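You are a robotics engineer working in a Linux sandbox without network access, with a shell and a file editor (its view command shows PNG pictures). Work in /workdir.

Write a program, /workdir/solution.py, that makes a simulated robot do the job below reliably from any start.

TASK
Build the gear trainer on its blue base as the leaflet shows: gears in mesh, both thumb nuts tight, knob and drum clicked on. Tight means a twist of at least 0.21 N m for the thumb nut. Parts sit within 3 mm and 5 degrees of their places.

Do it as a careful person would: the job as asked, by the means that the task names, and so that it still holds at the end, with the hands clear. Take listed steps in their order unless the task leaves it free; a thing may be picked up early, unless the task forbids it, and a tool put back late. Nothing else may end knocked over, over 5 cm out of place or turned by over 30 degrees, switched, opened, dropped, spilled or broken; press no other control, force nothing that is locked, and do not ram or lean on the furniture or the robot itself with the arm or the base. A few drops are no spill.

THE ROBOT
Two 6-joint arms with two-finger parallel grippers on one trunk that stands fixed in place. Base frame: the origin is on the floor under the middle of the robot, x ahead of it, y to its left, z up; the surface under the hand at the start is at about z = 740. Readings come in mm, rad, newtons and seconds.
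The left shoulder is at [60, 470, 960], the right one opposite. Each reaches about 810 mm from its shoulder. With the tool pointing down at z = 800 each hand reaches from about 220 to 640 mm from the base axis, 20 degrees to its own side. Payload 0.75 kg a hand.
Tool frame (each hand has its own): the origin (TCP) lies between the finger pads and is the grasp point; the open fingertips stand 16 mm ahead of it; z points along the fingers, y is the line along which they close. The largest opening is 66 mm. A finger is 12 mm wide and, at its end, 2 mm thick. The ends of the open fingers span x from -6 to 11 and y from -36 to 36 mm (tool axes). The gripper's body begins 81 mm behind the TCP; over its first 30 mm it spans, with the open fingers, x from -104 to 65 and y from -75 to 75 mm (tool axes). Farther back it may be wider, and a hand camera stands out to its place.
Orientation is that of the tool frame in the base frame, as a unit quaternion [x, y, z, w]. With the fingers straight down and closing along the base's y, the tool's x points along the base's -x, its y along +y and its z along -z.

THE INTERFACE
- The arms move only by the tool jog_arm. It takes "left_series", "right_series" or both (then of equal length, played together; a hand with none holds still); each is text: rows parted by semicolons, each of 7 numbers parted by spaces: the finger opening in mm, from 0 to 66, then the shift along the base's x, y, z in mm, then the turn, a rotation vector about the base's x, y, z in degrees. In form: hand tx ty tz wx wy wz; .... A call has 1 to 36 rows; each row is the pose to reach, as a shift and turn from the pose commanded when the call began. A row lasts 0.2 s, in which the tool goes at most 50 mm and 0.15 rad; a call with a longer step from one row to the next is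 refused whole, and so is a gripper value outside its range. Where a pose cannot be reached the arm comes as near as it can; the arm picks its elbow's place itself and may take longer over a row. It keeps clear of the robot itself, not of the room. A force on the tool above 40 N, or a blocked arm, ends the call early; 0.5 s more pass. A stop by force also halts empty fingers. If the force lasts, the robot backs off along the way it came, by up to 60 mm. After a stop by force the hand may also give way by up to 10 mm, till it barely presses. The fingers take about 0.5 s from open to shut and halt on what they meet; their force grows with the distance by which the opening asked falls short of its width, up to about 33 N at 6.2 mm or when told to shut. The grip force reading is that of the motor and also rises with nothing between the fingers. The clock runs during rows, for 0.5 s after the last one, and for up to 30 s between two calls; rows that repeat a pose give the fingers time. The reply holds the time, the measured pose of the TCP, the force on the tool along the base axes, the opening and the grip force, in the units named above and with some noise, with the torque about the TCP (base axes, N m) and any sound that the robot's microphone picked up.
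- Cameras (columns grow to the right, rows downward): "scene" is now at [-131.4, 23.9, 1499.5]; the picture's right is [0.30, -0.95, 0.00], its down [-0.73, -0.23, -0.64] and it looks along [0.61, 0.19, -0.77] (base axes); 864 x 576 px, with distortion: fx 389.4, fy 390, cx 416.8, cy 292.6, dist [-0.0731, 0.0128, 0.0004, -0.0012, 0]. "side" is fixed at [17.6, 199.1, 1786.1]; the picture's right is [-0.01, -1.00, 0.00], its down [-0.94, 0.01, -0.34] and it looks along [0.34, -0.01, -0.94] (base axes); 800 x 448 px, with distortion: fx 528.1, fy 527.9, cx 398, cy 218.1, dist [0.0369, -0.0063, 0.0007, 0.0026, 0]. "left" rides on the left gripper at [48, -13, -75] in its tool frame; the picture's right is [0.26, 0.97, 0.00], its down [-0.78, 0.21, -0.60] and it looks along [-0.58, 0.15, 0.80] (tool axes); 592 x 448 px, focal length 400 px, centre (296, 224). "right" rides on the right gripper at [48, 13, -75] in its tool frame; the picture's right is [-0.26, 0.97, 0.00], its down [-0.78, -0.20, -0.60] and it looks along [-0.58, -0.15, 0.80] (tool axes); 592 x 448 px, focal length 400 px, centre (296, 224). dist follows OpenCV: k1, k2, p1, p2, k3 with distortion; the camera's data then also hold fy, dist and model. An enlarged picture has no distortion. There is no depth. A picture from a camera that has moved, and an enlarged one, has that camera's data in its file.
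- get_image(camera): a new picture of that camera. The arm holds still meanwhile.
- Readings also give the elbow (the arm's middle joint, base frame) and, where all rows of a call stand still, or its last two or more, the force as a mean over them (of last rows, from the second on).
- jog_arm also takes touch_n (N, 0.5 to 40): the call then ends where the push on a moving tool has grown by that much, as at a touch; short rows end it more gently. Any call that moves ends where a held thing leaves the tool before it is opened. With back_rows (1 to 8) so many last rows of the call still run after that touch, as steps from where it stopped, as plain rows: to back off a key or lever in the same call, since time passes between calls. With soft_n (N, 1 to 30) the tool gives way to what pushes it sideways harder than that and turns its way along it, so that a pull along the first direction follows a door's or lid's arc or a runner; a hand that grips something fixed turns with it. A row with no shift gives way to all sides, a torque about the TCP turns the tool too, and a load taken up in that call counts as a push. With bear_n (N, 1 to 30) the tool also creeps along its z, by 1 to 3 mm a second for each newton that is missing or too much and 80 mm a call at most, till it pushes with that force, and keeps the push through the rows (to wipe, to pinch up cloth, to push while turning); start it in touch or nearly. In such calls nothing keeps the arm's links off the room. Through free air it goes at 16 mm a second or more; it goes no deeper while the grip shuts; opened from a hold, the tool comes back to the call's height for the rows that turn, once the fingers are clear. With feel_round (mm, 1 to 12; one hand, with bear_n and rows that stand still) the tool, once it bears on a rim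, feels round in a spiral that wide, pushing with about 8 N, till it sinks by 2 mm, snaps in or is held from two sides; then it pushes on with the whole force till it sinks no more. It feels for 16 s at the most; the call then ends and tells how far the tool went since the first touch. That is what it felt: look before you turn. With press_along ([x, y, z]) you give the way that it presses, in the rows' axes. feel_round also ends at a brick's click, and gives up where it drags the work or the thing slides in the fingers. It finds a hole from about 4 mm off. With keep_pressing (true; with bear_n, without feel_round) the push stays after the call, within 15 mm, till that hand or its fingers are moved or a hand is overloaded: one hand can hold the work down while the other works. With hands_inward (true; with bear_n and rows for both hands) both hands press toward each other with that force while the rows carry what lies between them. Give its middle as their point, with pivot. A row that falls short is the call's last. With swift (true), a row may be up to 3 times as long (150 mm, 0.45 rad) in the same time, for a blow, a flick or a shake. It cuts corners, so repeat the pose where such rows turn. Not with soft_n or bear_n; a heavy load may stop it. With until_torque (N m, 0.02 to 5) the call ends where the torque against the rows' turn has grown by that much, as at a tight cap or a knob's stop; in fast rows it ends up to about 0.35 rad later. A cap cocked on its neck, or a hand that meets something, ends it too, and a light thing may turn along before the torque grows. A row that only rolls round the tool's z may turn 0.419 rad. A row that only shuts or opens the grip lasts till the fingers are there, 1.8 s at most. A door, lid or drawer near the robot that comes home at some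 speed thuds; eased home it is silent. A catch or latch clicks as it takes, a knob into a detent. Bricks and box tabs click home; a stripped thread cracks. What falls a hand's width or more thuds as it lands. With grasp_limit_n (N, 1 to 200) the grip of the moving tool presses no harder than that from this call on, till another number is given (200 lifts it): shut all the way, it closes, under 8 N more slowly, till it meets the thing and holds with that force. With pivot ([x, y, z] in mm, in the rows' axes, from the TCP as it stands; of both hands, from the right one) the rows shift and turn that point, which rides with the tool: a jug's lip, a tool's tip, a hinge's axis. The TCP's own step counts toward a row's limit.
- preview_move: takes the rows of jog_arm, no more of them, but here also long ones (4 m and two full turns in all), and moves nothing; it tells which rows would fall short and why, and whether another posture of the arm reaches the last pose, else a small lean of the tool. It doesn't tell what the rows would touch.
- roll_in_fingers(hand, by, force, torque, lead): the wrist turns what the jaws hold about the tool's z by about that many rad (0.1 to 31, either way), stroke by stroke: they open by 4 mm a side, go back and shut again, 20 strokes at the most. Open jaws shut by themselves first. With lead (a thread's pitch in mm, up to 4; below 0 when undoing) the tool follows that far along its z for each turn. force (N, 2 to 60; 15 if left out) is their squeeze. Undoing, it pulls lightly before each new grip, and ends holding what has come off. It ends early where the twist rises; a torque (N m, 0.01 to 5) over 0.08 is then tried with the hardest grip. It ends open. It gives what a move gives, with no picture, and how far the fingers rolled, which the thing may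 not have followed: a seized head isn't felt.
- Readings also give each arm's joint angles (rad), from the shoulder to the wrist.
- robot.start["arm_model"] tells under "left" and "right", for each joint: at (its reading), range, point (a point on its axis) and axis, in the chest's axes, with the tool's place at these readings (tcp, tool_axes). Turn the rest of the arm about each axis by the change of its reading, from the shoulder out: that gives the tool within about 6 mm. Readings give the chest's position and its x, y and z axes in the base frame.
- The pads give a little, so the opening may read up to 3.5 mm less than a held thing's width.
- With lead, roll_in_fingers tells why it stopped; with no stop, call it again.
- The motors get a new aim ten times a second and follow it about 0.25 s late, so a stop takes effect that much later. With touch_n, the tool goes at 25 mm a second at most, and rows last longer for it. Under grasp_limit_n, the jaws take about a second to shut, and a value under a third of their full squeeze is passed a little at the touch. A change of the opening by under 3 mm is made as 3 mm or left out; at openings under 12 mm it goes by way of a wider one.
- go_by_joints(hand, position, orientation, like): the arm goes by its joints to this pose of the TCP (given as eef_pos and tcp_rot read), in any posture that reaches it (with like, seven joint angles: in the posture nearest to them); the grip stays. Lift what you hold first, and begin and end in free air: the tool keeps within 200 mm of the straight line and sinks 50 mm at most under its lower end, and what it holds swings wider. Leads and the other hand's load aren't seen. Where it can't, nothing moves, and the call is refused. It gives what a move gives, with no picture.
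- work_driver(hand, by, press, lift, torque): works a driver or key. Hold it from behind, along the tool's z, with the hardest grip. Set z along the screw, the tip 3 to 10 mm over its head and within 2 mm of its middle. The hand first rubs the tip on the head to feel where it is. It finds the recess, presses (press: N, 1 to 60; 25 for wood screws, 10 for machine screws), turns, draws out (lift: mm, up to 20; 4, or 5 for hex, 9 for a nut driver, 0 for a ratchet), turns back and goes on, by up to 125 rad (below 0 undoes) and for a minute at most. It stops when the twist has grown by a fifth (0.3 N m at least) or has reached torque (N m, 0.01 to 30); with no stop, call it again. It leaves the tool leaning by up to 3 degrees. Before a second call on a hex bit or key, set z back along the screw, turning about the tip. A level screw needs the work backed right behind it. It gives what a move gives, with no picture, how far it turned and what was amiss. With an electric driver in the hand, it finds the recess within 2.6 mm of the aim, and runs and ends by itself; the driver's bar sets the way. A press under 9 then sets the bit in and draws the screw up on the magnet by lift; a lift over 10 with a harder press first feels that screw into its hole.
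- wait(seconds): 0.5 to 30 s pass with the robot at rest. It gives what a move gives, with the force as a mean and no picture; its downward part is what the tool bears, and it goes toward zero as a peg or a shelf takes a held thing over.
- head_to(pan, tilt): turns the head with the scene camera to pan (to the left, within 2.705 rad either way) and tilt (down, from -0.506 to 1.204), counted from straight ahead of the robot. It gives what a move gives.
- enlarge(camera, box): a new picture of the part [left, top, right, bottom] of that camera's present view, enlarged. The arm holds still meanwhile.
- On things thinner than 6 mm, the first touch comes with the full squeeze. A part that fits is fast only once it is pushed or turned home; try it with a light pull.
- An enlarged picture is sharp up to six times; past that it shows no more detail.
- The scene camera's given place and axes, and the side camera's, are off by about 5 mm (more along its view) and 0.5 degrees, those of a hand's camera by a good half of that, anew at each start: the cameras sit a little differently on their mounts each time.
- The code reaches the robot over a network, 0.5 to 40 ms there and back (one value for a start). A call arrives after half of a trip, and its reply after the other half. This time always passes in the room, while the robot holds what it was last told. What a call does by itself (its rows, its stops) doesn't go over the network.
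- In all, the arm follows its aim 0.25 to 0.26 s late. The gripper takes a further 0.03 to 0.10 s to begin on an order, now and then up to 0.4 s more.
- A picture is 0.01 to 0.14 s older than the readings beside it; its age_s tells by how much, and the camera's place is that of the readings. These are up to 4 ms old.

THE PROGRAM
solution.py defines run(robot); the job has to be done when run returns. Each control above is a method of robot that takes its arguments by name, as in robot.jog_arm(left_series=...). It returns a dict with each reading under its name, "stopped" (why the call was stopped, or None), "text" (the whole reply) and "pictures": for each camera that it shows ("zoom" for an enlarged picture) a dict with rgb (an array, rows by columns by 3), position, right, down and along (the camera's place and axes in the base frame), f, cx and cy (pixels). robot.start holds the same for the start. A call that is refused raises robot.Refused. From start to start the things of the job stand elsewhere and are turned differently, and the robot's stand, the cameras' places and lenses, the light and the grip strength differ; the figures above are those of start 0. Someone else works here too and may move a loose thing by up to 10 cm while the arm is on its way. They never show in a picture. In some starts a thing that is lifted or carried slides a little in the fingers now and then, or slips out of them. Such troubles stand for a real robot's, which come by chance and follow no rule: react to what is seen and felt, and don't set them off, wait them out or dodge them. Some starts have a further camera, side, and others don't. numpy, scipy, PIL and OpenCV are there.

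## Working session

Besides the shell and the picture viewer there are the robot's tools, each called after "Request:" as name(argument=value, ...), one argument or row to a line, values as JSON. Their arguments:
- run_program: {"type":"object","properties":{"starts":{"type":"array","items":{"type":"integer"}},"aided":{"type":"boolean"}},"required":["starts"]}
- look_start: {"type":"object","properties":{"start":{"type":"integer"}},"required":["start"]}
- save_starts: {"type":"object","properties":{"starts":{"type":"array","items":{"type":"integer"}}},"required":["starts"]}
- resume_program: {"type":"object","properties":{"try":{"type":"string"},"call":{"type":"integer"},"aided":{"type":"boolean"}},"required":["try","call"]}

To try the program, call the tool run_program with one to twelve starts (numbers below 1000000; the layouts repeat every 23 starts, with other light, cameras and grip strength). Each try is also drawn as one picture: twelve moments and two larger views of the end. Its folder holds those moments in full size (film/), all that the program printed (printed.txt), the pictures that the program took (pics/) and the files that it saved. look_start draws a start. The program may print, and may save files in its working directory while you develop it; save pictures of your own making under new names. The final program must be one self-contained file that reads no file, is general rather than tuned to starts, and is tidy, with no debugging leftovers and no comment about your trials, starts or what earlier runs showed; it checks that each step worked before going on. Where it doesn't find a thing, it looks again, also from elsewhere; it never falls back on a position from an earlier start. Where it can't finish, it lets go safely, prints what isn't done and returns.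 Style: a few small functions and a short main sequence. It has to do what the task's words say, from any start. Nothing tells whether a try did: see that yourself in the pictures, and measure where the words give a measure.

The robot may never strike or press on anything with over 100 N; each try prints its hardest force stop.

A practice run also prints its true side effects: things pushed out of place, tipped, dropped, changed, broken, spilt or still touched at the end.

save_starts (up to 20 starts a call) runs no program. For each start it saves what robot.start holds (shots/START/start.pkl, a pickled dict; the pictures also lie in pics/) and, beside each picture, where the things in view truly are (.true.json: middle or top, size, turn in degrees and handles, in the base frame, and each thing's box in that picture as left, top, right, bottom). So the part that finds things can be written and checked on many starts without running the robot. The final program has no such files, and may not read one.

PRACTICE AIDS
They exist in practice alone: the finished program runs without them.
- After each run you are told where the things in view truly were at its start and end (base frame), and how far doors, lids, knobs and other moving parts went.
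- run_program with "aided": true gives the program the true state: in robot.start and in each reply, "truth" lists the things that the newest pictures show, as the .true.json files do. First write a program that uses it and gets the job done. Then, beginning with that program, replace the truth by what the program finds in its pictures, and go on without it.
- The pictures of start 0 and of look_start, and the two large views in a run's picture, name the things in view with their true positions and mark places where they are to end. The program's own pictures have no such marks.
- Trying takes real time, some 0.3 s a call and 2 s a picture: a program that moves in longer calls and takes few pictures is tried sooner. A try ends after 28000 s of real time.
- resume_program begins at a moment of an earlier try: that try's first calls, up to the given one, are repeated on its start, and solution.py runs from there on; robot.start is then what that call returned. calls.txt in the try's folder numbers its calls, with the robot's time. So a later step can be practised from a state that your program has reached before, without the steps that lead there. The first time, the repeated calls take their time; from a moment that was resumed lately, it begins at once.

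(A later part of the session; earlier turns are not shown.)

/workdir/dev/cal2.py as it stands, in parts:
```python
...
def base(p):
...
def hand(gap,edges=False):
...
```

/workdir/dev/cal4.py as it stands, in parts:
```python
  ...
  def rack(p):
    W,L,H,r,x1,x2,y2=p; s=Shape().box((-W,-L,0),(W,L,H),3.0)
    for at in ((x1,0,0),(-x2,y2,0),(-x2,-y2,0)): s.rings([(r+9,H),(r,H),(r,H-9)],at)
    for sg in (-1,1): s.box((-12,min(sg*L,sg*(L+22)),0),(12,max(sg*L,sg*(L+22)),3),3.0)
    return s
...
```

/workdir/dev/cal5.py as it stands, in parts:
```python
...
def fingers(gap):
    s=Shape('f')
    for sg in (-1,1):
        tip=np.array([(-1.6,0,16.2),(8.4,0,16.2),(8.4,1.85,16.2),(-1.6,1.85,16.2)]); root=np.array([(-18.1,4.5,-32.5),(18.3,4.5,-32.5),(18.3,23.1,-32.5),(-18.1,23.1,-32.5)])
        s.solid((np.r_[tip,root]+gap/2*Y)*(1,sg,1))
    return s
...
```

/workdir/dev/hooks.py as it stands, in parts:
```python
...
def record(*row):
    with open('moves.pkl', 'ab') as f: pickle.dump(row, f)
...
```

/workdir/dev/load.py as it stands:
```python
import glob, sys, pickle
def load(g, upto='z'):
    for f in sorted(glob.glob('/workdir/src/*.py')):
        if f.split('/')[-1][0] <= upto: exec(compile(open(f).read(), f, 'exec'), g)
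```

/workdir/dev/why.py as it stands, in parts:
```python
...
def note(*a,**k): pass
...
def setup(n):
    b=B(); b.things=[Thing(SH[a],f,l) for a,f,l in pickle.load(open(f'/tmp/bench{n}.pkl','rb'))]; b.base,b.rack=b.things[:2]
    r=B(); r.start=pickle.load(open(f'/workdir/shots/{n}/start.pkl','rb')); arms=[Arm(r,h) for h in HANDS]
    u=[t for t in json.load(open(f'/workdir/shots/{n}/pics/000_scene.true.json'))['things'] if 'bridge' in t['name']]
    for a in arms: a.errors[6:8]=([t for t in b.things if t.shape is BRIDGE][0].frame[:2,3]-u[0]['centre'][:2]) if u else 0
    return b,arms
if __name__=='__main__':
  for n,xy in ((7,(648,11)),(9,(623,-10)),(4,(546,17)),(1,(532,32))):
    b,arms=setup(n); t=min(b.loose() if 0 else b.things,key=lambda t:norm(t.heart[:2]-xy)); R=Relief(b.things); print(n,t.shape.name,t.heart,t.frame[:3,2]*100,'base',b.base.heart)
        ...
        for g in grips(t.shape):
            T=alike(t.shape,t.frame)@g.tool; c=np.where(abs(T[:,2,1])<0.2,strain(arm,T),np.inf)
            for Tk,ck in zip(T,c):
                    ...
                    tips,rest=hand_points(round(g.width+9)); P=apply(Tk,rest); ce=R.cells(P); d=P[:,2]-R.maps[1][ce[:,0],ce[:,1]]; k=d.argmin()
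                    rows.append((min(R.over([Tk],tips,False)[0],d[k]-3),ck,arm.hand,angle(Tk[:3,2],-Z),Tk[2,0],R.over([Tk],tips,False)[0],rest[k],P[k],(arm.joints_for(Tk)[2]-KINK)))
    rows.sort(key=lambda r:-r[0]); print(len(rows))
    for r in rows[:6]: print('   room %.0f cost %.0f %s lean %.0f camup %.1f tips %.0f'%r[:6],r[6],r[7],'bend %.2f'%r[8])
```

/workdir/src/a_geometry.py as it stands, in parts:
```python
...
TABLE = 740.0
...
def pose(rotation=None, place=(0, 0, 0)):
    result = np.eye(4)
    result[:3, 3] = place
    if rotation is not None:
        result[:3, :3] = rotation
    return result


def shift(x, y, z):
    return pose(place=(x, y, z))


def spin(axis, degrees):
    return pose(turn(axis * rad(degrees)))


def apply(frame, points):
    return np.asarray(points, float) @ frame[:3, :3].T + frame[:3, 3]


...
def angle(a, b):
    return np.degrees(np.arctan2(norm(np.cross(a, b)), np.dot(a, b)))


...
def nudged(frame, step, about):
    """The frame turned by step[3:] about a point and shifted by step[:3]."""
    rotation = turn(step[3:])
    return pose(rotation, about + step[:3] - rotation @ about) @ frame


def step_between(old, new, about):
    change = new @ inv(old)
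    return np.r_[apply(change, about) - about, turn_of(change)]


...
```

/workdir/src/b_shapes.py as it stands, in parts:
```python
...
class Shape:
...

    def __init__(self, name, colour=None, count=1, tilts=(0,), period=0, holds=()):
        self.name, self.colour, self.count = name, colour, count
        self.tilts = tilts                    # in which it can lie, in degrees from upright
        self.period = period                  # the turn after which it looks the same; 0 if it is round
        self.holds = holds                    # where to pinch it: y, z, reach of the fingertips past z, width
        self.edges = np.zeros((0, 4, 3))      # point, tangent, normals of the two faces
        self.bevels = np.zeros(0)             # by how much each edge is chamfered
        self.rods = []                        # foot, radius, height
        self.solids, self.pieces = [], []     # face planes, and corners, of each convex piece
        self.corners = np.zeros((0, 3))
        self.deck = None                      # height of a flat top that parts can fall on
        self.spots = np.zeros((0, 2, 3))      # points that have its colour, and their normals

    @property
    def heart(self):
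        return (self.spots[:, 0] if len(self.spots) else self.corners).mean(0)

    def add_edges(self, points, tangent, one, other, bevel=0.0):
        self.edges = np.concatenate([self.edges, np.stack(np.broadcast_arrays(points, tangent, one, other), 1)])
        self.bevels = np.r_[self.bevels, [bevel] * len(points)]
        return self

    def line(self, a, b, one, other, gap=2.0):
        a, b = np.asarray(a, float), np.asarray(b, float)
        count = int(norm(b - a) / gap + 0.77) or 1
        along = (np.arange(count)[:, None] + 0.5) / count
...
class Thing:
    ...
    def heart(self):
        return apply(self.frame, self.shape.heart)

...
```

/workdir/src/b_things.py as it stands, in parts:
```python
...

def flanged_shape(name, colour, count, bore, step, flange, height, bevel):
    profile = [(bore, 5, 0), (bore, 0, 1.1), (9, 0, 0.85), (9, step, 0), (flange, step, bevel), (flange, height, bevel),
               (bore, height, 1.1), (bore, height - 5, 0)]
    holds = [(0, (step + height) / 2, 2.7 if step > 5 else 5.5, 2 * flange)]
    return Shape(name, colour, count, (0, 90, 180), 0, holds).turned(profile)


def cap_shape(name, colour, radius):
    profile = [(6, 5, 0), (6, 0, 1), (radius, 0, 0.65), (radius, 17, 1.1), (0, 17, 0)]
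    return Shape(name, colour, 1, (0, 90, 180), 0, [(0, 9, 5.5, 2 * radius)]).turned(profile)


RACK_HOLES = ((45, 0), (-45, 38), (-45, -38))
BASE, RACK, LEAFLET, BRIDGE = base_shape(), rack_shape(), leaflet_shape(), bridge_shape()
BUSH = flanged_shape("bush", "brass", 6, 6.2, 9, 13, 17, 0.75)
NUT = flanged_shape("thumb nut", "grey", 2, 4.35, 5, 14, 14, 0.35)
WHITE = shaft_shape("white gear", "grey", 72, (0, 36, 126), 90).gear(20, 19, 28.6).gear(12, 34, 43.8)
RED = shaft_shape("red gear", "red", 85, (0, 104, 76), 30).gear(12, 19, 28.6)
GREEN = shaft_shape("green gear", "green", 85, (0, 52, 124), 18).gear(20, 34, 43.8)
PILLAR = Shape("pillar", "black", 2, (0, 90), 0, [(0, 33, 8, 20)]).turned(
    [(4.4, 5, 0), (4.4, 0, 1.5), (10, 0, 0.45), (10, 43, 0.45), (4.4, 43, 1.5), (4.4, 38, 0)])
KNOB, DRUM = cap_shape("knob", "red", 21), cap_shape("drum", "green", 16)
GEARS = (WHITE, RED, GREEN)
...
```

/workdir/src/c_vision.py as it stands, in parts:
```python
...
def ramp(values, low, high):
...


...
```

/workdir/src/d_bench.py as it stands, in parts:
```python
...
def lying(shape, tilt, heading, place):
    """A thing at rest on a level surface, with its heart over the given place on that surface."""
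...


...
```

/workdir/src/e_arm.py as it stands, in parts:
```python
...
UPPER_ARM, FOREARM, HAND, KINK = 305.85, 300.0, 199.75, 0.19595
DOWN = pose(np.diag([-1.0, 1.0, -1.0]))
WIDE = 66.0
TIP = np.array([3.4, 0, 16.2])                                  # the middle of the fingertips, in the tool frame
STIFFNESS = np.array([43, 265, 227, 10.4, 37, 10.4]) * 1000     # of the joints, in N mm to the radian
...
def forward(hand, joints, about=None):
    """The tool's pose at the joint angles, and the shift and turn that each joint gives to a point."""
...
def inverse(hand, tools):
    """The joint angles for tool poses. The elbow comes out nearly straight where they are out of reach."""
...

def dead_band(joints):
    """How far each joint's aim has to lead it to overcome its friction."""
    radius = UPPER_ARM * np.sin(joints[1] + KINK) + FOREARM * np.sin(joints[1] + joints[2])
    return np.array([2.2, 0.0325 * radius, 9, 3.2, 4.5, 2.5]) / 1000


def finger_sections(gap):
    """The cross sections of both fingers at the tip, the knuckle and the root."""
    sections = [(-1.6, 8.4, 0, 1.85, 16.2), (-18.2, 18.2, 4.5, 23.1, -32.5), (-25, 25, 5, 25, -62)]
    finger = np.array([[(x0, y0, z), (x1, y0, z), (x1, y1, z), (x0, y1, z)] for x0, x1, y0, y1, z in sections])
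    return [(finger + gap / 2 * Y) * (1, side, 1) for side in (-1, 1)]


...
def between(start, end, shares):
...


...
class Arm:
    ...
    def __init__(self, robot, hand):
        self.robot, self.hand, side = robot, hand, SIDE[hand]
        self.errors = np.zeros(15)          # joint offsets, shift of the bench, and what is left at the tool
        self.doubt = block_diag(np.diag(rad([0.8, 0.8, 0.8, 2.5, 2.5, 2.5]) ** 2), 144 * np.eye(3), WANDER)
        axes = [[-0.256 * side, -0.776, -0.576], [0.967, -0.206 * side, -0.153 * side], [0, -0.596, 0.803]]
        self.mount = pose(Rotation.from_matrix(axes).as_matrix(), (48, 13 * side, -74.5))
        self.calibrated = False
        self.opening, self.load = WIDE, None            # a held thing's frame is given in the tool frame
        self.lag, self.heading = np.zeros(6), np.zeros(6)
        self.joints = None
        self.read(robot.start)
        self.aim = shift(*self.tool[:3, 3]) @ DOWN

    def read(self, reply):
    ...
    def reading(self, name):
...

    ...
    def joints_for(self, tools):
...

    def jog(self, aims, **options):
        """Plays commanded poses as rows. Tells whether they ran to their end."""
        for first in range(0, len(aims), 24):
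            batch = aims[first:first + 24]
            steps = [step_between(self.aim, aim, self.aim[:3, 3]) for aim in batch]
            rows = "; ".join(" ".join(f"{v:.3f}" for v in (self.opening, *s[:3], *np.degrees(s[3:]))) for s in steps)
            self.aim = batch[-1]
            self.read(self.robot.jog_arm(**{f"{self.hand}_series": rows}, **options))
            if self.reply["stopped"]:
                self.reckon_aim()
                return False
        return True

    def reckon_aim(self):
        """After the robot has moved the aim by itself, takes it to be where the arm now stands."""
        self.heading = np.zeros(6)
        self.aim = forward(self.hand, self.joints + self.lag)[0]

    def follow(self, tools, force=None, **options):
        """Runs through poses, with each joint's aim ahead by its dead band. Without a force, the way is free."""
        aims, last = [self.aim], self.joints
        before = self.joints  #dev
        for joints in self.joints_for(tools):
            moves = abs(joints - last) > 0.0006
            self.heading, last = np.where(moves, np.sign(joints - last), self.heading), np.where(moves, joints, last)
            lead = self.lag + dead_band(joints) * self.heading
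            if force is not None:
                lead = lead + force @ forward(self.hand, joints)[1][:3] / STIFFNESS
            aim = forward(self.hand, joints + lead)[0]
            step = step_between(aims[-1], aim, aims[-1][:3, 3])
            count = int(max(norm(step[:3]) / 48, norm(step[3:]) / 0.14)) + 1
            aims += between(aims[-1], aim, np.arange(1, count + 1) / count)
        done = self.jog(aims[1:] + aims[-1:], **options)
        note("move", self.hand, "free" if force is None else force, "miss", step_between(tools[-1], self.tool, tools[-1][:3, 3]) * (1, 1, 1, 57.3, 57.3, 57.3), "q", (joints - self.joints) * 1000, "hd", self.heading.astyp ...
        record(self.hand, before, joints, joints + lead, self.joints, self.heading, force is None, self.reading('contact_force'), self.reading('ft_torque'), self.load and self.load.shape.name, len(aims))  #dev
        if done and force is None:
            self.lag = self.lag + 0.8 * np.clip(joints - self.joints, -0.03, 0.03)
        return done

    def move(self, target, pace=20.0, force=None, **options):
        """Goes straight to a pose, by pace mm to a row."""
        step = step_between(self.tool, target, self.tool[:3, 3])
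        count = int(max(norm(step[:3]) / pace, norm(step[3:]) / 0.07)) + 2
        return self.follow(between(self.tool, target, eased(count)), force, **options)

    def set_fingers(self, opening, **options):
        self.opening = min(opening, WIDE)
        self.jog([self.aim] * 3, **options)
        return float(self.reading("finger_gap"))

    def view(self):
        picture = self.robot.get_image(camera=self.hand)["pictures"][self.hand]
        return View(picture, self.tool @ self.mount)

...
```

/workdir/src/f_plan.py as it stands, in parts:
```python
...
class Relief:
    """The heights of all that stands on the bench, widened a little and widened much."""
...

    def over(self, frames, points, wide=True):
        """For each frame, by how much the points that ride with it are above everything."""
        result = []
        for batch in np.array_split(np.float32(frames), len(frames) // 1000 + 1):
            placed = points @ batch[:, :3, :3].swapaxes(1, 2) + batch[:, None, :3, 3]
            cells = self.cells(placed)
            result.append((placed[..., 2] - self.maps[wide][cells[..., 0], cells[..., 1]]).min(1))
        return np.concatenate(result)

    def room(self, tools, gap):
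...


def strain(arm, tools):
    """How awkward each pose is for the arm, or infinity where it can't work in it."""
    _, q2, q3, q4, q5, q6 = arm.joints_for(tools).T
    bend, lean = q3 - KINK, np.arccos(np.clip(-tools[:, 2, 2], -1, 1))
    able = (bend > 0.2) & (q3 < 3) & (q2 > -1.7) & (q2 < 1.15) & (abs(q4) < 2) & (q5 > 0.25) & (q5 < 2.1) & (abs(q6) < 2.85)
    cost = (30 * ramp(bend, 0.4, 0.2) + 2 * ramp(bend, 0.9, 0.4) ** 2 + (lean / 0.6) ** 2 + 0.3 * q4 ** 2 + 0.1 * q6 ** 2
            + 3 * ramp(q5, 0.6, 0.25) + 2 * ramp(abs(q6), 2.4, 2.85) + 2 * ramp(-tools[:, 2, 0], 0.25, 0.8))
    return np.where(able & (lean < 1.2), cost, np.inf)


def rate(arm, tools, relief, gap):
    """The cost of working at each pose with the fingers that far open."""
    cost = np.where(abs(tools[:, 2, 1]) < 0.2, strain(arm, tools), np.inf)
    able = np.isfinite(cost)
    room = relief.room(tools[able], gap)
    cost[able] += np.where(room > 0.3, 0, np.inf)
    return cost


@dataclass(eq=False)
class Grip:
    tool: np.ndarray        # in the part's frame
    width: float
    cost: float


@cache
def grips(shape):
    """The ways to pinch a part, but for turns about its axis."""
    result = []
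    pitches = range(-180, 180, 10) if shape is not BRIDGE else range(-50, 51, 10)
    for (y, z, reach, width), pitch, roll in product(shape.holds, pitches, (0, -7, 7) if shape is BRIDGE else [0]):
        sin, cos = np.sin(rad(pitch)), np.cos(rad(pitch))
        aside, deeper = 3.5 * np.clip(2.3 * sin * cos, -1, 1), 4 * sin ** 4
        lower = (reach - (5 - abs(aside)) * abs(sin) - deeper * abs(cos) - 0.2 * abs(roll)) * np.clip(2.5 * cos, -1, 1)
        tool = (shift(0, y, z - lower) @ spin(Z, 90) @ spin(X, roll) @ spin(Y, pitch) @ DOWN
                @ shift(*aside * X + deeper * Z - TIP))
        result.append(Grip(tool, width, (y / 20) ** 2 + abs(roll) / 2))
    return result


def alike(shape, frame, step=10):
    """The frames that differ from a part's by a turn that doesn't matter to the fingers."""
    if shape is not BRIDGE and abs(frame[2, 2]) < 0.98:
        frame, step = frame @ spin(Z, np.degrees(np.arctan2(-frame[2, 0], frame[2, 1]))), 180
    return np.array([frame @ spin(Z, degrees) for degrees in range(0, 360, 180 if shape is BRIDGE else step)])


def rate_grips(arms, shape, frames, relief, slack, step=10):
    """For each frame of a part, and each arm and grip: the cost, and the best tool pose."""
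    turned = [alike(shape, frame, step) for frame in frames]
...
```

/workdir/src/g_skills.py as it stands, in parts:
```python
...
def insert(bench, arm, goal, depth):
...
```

```bash
cd /workdir && python - <<'E'
p='src/e_arm.py'; s=open(p).read()
a=s.index('def dead_band'); b=s.index('def finger_sections')
s=s[:a]+'''def aim_for(hand, joints, heading, force=(0, 0, 0)):
    """The pose to command so that the joints arrive, in spite of their sag and friction, and push with a force."""
    tool, slopes = forward(hand, joints)
    levers = forward(hand, joints, apply(tool, -110 * Z))[1][2] / 1000
    sag = levers * (0, 45, 30, 170, -50, 0)
    friction = np.array([1.8, max(-35 * levers[1] - 3, 9), 5.1, 1, 2.3, 0.5])
    return forward(hand, joints + (sag + friction * heading) / 1000 + force @ slopes[:3] / STIFFNESS)[0]


'''+s[b:]
s=s.replace('''        self.lag, self.heading = np.zeros(6), np.zeros(6)
        self.joints = None
        self.read(robot.start)
        self.aim = shift(*self.tool[:3, 3]) @ DOWN
''','''        self.joints = None
        self.read(robot.start)
        self.reckon_aim()
''')
a=s.index('    def jog('); b=s.index('    def move(')
s=s[:a]+'''    def reckon_aim(self):
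        """Guesses the commanded pose, which the robot doesn't tell. The next free move corrects the guess."""
        self.heading, self.unsure = np.zeros(6), 100.0
        self.aim = aim_for(self.hand, self.joints, self.heading)

    def jog(self, aims, **options):
        """Plays commanded poses as rows. Tells whether they ran to their end."""
        for first in range(0, len(aims), 36):
            batch = aims[first:first + 36]
            steps = [step_between(self.aim, aim, self.aim[:3, 3]) for aim in batch]
            rows = "; ".join(" ".join(f"{v:.3f}" for v in (self.opening, *s[:3], *np.degrees(s[3:]))) for s in steps)
            self.read(self.robot.jog_arm(**{f"{self.hand}_series": rows}, **options))
            self.aim = batch[-1]
            if self.reply["stopped"]:
                self.reckon_aim()
                return False
        return True

    def follow(self, tools, force=None, **options):
        """Runs through poses. Without a force the way is free, so a miss is put down to the aim."""
        aims, first = [self.aim], self.joints
        last = first
        for joints in self.joints_for(tools):
            moves = abs(joints - last) > (0.0006, 0.001, 0.002, 0.002, 0.002, 0.002)
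            self.heading, last = np.where(moves, np.sign(joints - last), self.heading), np.where(moves, joints, last)
            aim = aim_for(self.hand, joints, self.heading, np.zeros(3) if force is None else force)
            step = step_between(aims[-1], aim, aims[-1][:3, 3])
            count = int(max(norm(step[:3]) / 48, norm(step[3:]) / 0.14)) + 1
            aims += between(aims[-1], aim, np.arange(1, count + 1) / count)
        heading = self.heading  #dev
        done = self.jog(aims[1:] + aims[-1:], **options)
        miss = step_between(tools[-1], self.tool, tools[-1][:3, 3])
        note("move", self.hand, "free" if force is None else force, "miss", miss * (1, 1, 1, 57.3, 57.3, 57.3), "q", (joints - self.joints) * 1000, "hd", heading.astype(int), "F", self.reading("contact_force"), "gap", self.reading("finger_gap"), self.reply["stopped"] or "", level=2)  #dev
        record(self.hand, first, joints, inverse(self.hand, aim), self.joints, heading, force is None, self.reading('contact_force'), self.reading('ft_torque'), self.load and self.load.shape.name, len(aims), miss, self.unsure)  #dev
        if done and force is None:
            self.unsure += 0.2 + (norm(joints - first) / 0.3) ** 2
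            self.unsure /= 1 + self.unsure
            self.aim = nudged(self.aim, self.unsure * miss, self.aim[:3, 3])
        return done

'''+s[b:]
open(p,'w').write(s)

p='src/f_plan.py'; s=open(p).read()
s=s.replace("(q2 < 1.15) & (abs(q4) < 2) & (q5 > 0.25)","(q2 < 1.205) & (abs(q4) < 2) & (q5 > 0.2)")
s=s.replace('''            + 3 * ramp(q5, 0.6, 0.25) + 2 * ramp(abs(q6), 2.4, 2.85) + 2 * ramp(-tools[:, 2, 0], 0.25, 0.8))''',
'''            + 5 * ramp(q2, 1.12, 1.205) ** 2 + 3 * ramp(q5, 0.6, 0.2) + 2 * ramp(abs(q6), 2.4, 2.85)
            + 2 * ramp(-tools[:, 2, 0], 0.25, 0.8))''')
open(p,'w').write(s)
E
sed -n 1,60p src/f_plan.py | tail -12
```

```text
            result.append((placed[..., 2] - self.maps[wide][cells[..., 0], cells[..., 1]]).min(1))
        return np.concatenate(result)

    def room(self, tools, gap):
        tips, rest = hand_points(round(gap))
        return np.minimum(self.over(tools, tips, False), self.over(tools, rest) - 3)


def strain(arm, tools):
    """How awkward each pose is for the arm, or infinity where it can't work in it."""
    _, q2, q3, q4, q5, q6 = arm.joints_for(tools).T
    bend, lean = q3 - KINK, np.arccos(np.clip(-tools[:, 2, 2], -1, 1))
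```

```bash
cd /workdir && python - <<'E'
p='src/f_plan.py'; s=open(p).read()
a=s.index('def rate(')
s=s[:a]+'''def rate(arm, tools, relief, gap):
    """The cost of working at each pose with the fingers that far open."""
    cost = np.full(len(tools), np.inf)
    able = (abs(tools[:, 2, 1]) < 0.52) & (tools[:, 2, 2] < -0.36)
    cost[able] = strain(arm, tools[able]) + (tools[able, 2, 1] / 0.22) ** 2
    able = np.isfinite(cost)
    cost[able] += np.where(relief.room(tools[able], gap) > 0.3, 0, np.inf)
    return cost


@dataclass(eq=False)
class Grip:
    tool: np.ndarray        # in the part's frame
    width: float
    cost: float
    final: bool             # whether the part can be fitted in this grip


@cache
def grips(shape):
    """The ways to pinch a part, but for turns about its axis."""
    result = []
    pitches = range(-180, 180, 5) if shape is not BRIDGE else range(-50, 51, 10)
    for (y, z, reach, width), pitch, roll in product(shape.holds, pitches, (0, -7, 7) if shape is BRIDGE else [0]):
        sin, cos = np.sin(rad(pitch)), np.cos(rad(pitch))
        aside, deeper = 3.5 * np.clip(2.3 * sin * cos, -1, 1), 4 * sin ** 4
        lower = (reach - (5 - abs(aside)) * abs(sin) - deeper * abs(cos) - 0.2 * abs(roll)) * np.clip(2.5 * cos, -1, 1)
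        tool = (shift(0, y, z - lower) @ spin(Z, 90) @ spin(X, roll) @ spin(Y, pitch) @ DOWN
                @ shift(*aside * X + deeper * Z - TIP))
        result.append(Grip(tool, width, (y / 20) ** 2 + abs(roll) / 3, abs(y) < 50 and abs(pitch) <= shape.lean))
    return result


def alike(shape, frame, fine=True):
    """The frames that differ from a part's by a turn that doesn't matter to the fingers."""
    turns = (0, 180) if shape is BRIDGE else range(0, 360, 5 if fine else 30)
    if shape is not BRIDGE and abs(frame[2, 2]) < 0.98:
        frame = frame @ spin(Z, np.degrees(np.arctan2(-frame[2, 0], frame[2, 1])))
        turns = np.add.outer((0, 180), range(-30, 31, 10) if fine else [0]).ravel()
    return np.array([frame @ spin(Z, degrees) for degrees in turns])


def rate_grips(choices, shape, frames, relief, slack):
    """For each frame of a part, and each choice of arm and grip: the cost, and the best tool pose."""
    turned = [alike(shape, frame, len(frames) == 1) for frame in frames]
    most = max(map(len, turned))
    turned = np.array([np.resize(some, (most, 4, 4)) for some in turned])
    fresh = np.ones(turned.shape[:2], bool)
    fresh[:, 2:] = (turned[:, 2:] != turned[:, np.arange(2, most) % 2]).any((2, 3))
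    costs, tools = np.full((len(choices), *fresh.shape), np.inf), []
    for cost, (arm, grip) in zip(costs, choices):
        cost[fresh] = rate(arm, turned[fresh] @ grip.tool, relief, min(grip.width + slack, WIDE)) + grip.cost / 2
        tools.append(turned[0, cost[0].argmin()] @ grip.tool)
    return costs.min(2).T, tools


def resting_places(bench, shape, relief):
    """Frames in which a part can be put down for a new grip, and how risky each is."""
    places = np.array(list(product(range(260, 580, 45), np.arange(-360, 361, 45) + bench.base.frame[1, 3] / 2, [0])))
    ways = [lying(shape, tilt, heading, TABLE * Z).frame for tilt in shape.tilts
            for heading in (range(0, 180, 30) if shape is BRIDGE else range(0, 360, 45) if tilt % 180 else [0])]
    frames = np.array([shift(*place) @ way for way in ways for place in places])
    frames = frames[relief.over(frames, shape.points * 1.2 - 0.2 * shape.heart, level=True) >= 0]
    risks = np.where(frames[:, 2, 2] > 0.99, 8.0 * (shape in GEARS), 3.0)
    if shape in GEARS:
        holes = np.array([bench.rack.frame @ shift(x, y, 6) for x, y in RACK_HOLES])
        holes = holes[relief.over(holes, shape.points[shape.points[:, 2] > 17]) > 0]
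        frames, risks = np.r_[frames, holes], np.r_[risks, np.zeros(len(holes))]
    return frames, risks


def pick_costs(choices, thing, things):
    """For each choice of arm and grip: the cost of picking a thing up, the tool's pose, and the fingers' slack."""
    relief = Relief(things)
    (wide, wide_tools), (narrow, narrow_tools) = (rate_grips(choices, thing.shape, [thing.frame], relief, slack)
                                                  for slack in (18, 9))
    return np.minimum(wide, narrow + 3)[0], [(one, 18) if roomy else (other, 9) for one, other, roomy
                                             in zip(wide_tools, narrow_tools, (wide <= narrow + 3)[0])]


@dataclass
class Leg:
    """One pick, and where the part then goes."""
    thing: Thing
    arm: Arm
    grip: Grip
    tool: np.ndarray
    slack: float
    target: np.ndarray
    cost: float
    last: bool


def plan(arms, bench, thing, goal, later=None):
    """The first leg of the cheapest way to bring a part to its goal, with up to two changes of grip.

    If later lists what will be built before the part's turn, it's only brought to where it can wait.
    """
    shape = thing.shape
    choices = list(product(arms, grips(shape)))
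    picks, approaches = pick_costs(choices, thing, bench.things)
    relief = Relief([other for other in bench.things if other is not thing] + (later or []))
    fits = 1.5 * rate_grips(choices, shape, [goal], relief, 6)[0] + [0 if grip.final else np.inf for _, grip in choices]
    onward, targets = fits + (0 if later is None else np.inf), goal[None]
    if np.isfinite(picks.min()) and (picks + onward).min() > 14:
        frames, risks = resting_places(bench, shape, relief)
        stops = rate_grips(choices, shape, frames, relief, 22)[0]
        after = (stops + fits).min(1) + risks + 10
        after = np.minimum(after, (stops + (stops + after[:, None]).min(0)).min(1) + risks + 10)
        onward, targets = np.r_[onward, stops + after[:, None]], np.r_[targets, frames]
    total = picks + onward
    target, choice = np.unravel_index(total.argmin(), total.shape)
    return Leg(thing, *choices[choice], *approaches[choice], targets[target], total.min(), target == 0)
'''
s=s.replace('''    def over(self, frames, points, wide=True):
        """For each frame, by how much the points that ride with it are above everything."""
        result = []
        for batch in np.array_split(np.float32(frames), len(frames) // 1000 + 1):
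            placed = points @ batch[:, :3, :3].swapaxes(1, 2) + batch[:, None, :3, 3]
            cells = self.cells(placed)
            result.append((placed[..., 2] - self.maps[wide][cells[..., 0], cells[..., 1]]).min(1))
        return np.concatenate(result)
''','''    def over(self, frames, points, wide=True, level=False):
        """For each frame, by how much the points that ride with it (or the table under them) are above everything."""
        result = []
        for batch in np.array_split(np.float32(frames), len(frames) // 1000 + 1):
            placed = np.float32(points) @ batch[:, :3, :3].swapaxes(1, 2) + batch[:, None, :3, 3]
            cells = self.cells(placed)
            result.append(((TABLE if level else placed[..., 2]) - self.maps[wide][cells[..., 0], cells[..., 1]]).min(1))
        return np.concatenate(result)
''')
s=s.replace("return np.where(able & (lean < 1.2), cost, np.inf)","return np.where(able, cost, np.inf)")
open(p,'w').write(s)

p='src/b_shapes.py'; s=open(p).read()
s=s.replace('''    def add_edges(''','''    @property
    def points(self):
        return np.r_[self.corners, self.spots[:, 0]]

    def add_edges(''',1)
s=s.replace("tilts=(0,), period=0, holds=()):","tilts=(0,), period=0, holds=(), lean=65):")
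s=s.replace('''        self.edges = np.zeros((0, 4, 3)) ''','''        self.lean = lean                      # how far the hand may lean while it fits the part
        self.edges = np.zeros((0, 4, 3)) ''')
open(p,'w').write(s)
p='src/b_things.py'; s=open(p).read()
s=s.replace("def flanged_shape(name, colour, count, bore, step, flange, height, bevel):","def flanged_shape(name, colour, count, bore, step, flange, height, bevel, lean):")
s=s.replace("(0, 90, 180), 0, holds).turned","(0, 90, 180), 0, holds, lean).turned").replace("17, 0.75)","17, 0.75, 55)").replace("14, 14, 0.35)","14, 14, 0.35, 0)")
s=s.replace("[(0, 9, 5.5, 2 * radius)])","[(0, 9, 5.5, 2 * radius)], 20)")
open(p,'w').write(s)
E
cat > dev/planoff.py <<'E'
import sys; sys.path.insert(0,'/workdir/dev')
from why import *
STEPS=[(BUSH,y,9) for y in (0,48,-48)]+[(WHITE,0,10),(RED,48,10),(GREEN,-48,10),(PILLAR,104,18),(PILLAR,-104,18),(BRIDGE,0,61)]+[(BUSH,y,62) for y in (0,48,-48)]+[(NUT,104,71),(NUT,-104,71),(KNOB,48,82),(DRUM,-48,82)]
def desc(leg): return f"{leg.arm.hand[0]}{angle(leg.tool[:3,2],-Z)*np.sign(leg.tool[2,0]):.0f}"+(f"r{np.degrees(leg.tool[2,1]):.0f}" if abs(leg.tool[2,1])>.05 else '')+f"({leg.cost:.0f}{'n' if leg.slack<10 else ''})"+('' if leg.last else f">{leg.target[:2,3]}t{angle(leg.target[:3,2],Z):.0f}>")
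def simulate(b,arms):
    out=[]; built=[Thing(sh,b.base.frame@shift(0,y,z)) for sh,y,z in STEPS]
    for k,part in enumerate(built):
        fixed=[t for t in b.things if not t.loose]
        for t in [t for t in b.things if t.loose]:
            turn_=max(j for j,p in enumerate(built) if p.shape is t.shape); later=built[k:turn_]
            ch=list(product(arms,grips(t.shape)))
            if later and later[0].shape is not t.shape and norm(t.heart[:2]-b.base.heart[:2])<300:
                c=pick_costs(ch,t,fixed+[t]+later)[0].min()
                if c>9:
                    leg=plan(arms,b,t,built[turn_].frame,later)
                    now=pick_costs(ch,t,b.things)[0].min()
                    if now+3<c and np.isfinite(leg.cost): out.append(f'EARLY{k} {t.shape.name[:5]}{t.heart[:2]} {c:.0f}/{now:.0f} '+desc(leg)); t.frame=leg.target
        s=part.shape.name[:5]+':'
        for j in range(5):
            leg=min((plan(arms,b,t,part.frame) for t in b.things if t.loose and t.shape is part.shape),key=lambda l:l.cost); t=leg.thing
            if not np.isfinite(leg.cost): s+='FAIL'+str(t.heart)+str(round(t.tilt)); break
            s+=desc(leg); t.frame=leg.target
            if leg.last: break
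        t.frame=part.frame; t.loose=False; out+=[s] if 'FAIL' in s or '>' in s or leg.cost>7 else []
    return out
if __name__=='__main__':
  for n in [int(a) for a in sys.argv[1:]] or range(12):
    b,arms=setup(n); t0=time.time(); out=simulate(b,arms)
    print(n,b.base.frame[:2,3],f'{time.time()-t0:.0f}s',' '.join(out),flush=True)
E
python dev/planoff.py 1 4 7 9
```

```text
1 [439.  58.] 46s red g:l-12(18)>[289. 283.]t76>l51(4) thumb:r15(10)>[260. -16.]t0>l0(0) thumb:l-25(15)>[ 305. -106.]t0>r0(1) knob:r0(10)>[260. -16.]t0>l0(0) drum:r40(15)>[260. -61.]t0>l-15(1)
4 [ 457. -145.] 38s white:l20(8) red g:FAIL[546.  17. 760.]104 green:l-8(15)>[372. -94.]t52>r37r-8(2) bush:l5(10)>[305.  18.]t0>r0(0)
7 [510.   1.] 36s pilla:r-0(10)>[305.   1.]t0>l-5(0) pilla:l-45(22)>[ 350. -134.]t0>r-10(0) thumb:r0(11)>[305.   1.]t0>l0(1) knob:r25(13)>[305. -89.]t0>l-15(1)
9 [490.  16.] 35s pilla:r45(11) thumb:r0(11)>[305.   8.]t0>l0(1) knob:r-10(11)>[305.   8.]t0>l-15(1)
```

```bash
cd /workdir && cat >> dev/why.py <<'E'
E
python - <<'E'
import re
s=open('/workdir/dev/why.py').read()
s=s.replace("for n,xy in ((7,(648,11)),(9,(623,-10)),(4,(546,17)),(1,(532,32))):","for n,*xy in [list(map(int,sys.argv[1:4]))]:")
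s=s.replace("abs(T[:,2,1])<0.2","(abs(T[:,2,1])<0.52)&(T[:,2,2]<-.36)").replace("rows[:6]","rows[:12]").replace("(arm.joints_for(Tk)[2]-KINK)))","(arm.joints_for(Tk)[2]-KINK),g.width,Tk[2,1]))").replace("'bend %.2f'%r[8]","'bend %.2f w %d roll %.2f'%r[8:]")
open('/workdir/dev/why.py','w').write(s)
E
python dev/why.py 4 546 17; python - <<'E'
import pickle,numpy as np
for a,f,l in pickle.load(open('/tmp/bench4.pkl','rb')): print(a,f[:3,3].round(),f[:3,2].round(2))
E
```

```text
4 red gear [546.  17. 760.] [  8. -97. -25.] base [ 457. -145.  758.]
287
   room -4 cost 8 right lean 17 camup -0.2 tips -4 [ -8.  75. -81.] [461. -48. 826.] bend 0.39 w 12 roll -0.17
   room -5 cost 2 right lean 22 camup -0.3 tips -5 [13. 18. -8.] [531. -48. 760.] bend 0.54 w 12 roll -0.17
   room -6 cost 2 right lean 26 camup -0.4 tips -6 [13. 18. -8.] [531. -49. 759.] bend 0.64 w 12 roll -0.17
   room -7 cost 7 right lean 39 camup -0.6 tips -7 [13. 13. -8.] [539. -51. 757.] bend 0.53 w 12 roll 0.00
   room -7 cost 2 right lean 31 camup -0.5 tips -7 [13. 18. -8.] [531. -50. 757.] bend 0.72 w 12 roll -0.17
   room -8 cost 4 right lean 17 camup 0.2 tips -8 [ 23. -75. -81.] [461. -40. 828.] bend 0.45 w 12 roll 0.17
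   room -8 cost 3 right lean 36 camup -0.6 tips -8 [13. 23. -8.] [526. -51. 755.] bend 0.78 w 12 roll -0.17
   room -8 cost 7 right lean 44 camup -0.7 tips -8 [ 13. -13.  -8.] [565. -50. 755.] bend 0.60 w 12 roll 0.00
   room -8 cost 6 right lean 39 camup 0.6 tips -8 [-10.  13.  -8.] [565. -52. 755.] bend 0.56 w 12 roll -0.00
   room -8 cost 2 right lean 22 camup 0.3 tips -8 [-10. -23.  -8.] [526. -52. 758.] bend 0.58 w 12 roll 0.17
   room -9 cost 8 left lean 37 camup -0.6 tips -2 [ 13. -13.  -8.] [535. -14. 755.] bend 0.49 w 12 roll 0.17
   room -9 cost 3 right lean 40 camup -0.6 tips -9 [13. 23. -8.] [527. -51. 753.] bend 0.82 w 12 roll -0.17
base [ 457. -145.  740.] [0. 0. 1.]
rack [503. 140. 740.] [-0.01  0.    1.  ]
leaflet [689. -31. 742.] [0. 0. 1.]
bush [ 362. -103.  740.] [-0.  0.  1.]
bush [386. 117. 740.] [-0. -0.  1.]
bush [272. 251. 740.] [-0. -0.  1.]
bush [ 539. -192.  740.] [-0.  0.  1.]
bush [546. -56. 740.] [-0. -0.  1.]
bush [368. -17. 740.] [-0. -0.  1.]
knob [ 605. -284.  740.] [-0. -0.  1.]
drum [ 609. -199.  740.] [-0.  0.  1.]
green gear [485. 210. 745.] [-0.67  0.44  0.6 ]
pillar [ 374. -172.  740.] [-0.  0.  1.]
pillar [ 551. -540.  740.] [-0.  0.  1.]
thumb nut [ 369. -291.  740.] [ 0. -0.  1.]
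bridge [263. -12. 740.] [ 0.01 -0.    1.  ]
thumb nut [ 378. -351.  740.] [ 0. -0.  1.]
red gear [544.  40. 766.] [ 0.08 -0.97 -0.25]
white gear [607. 172. 743.] [ 0.57 -0.04  0.82]
```

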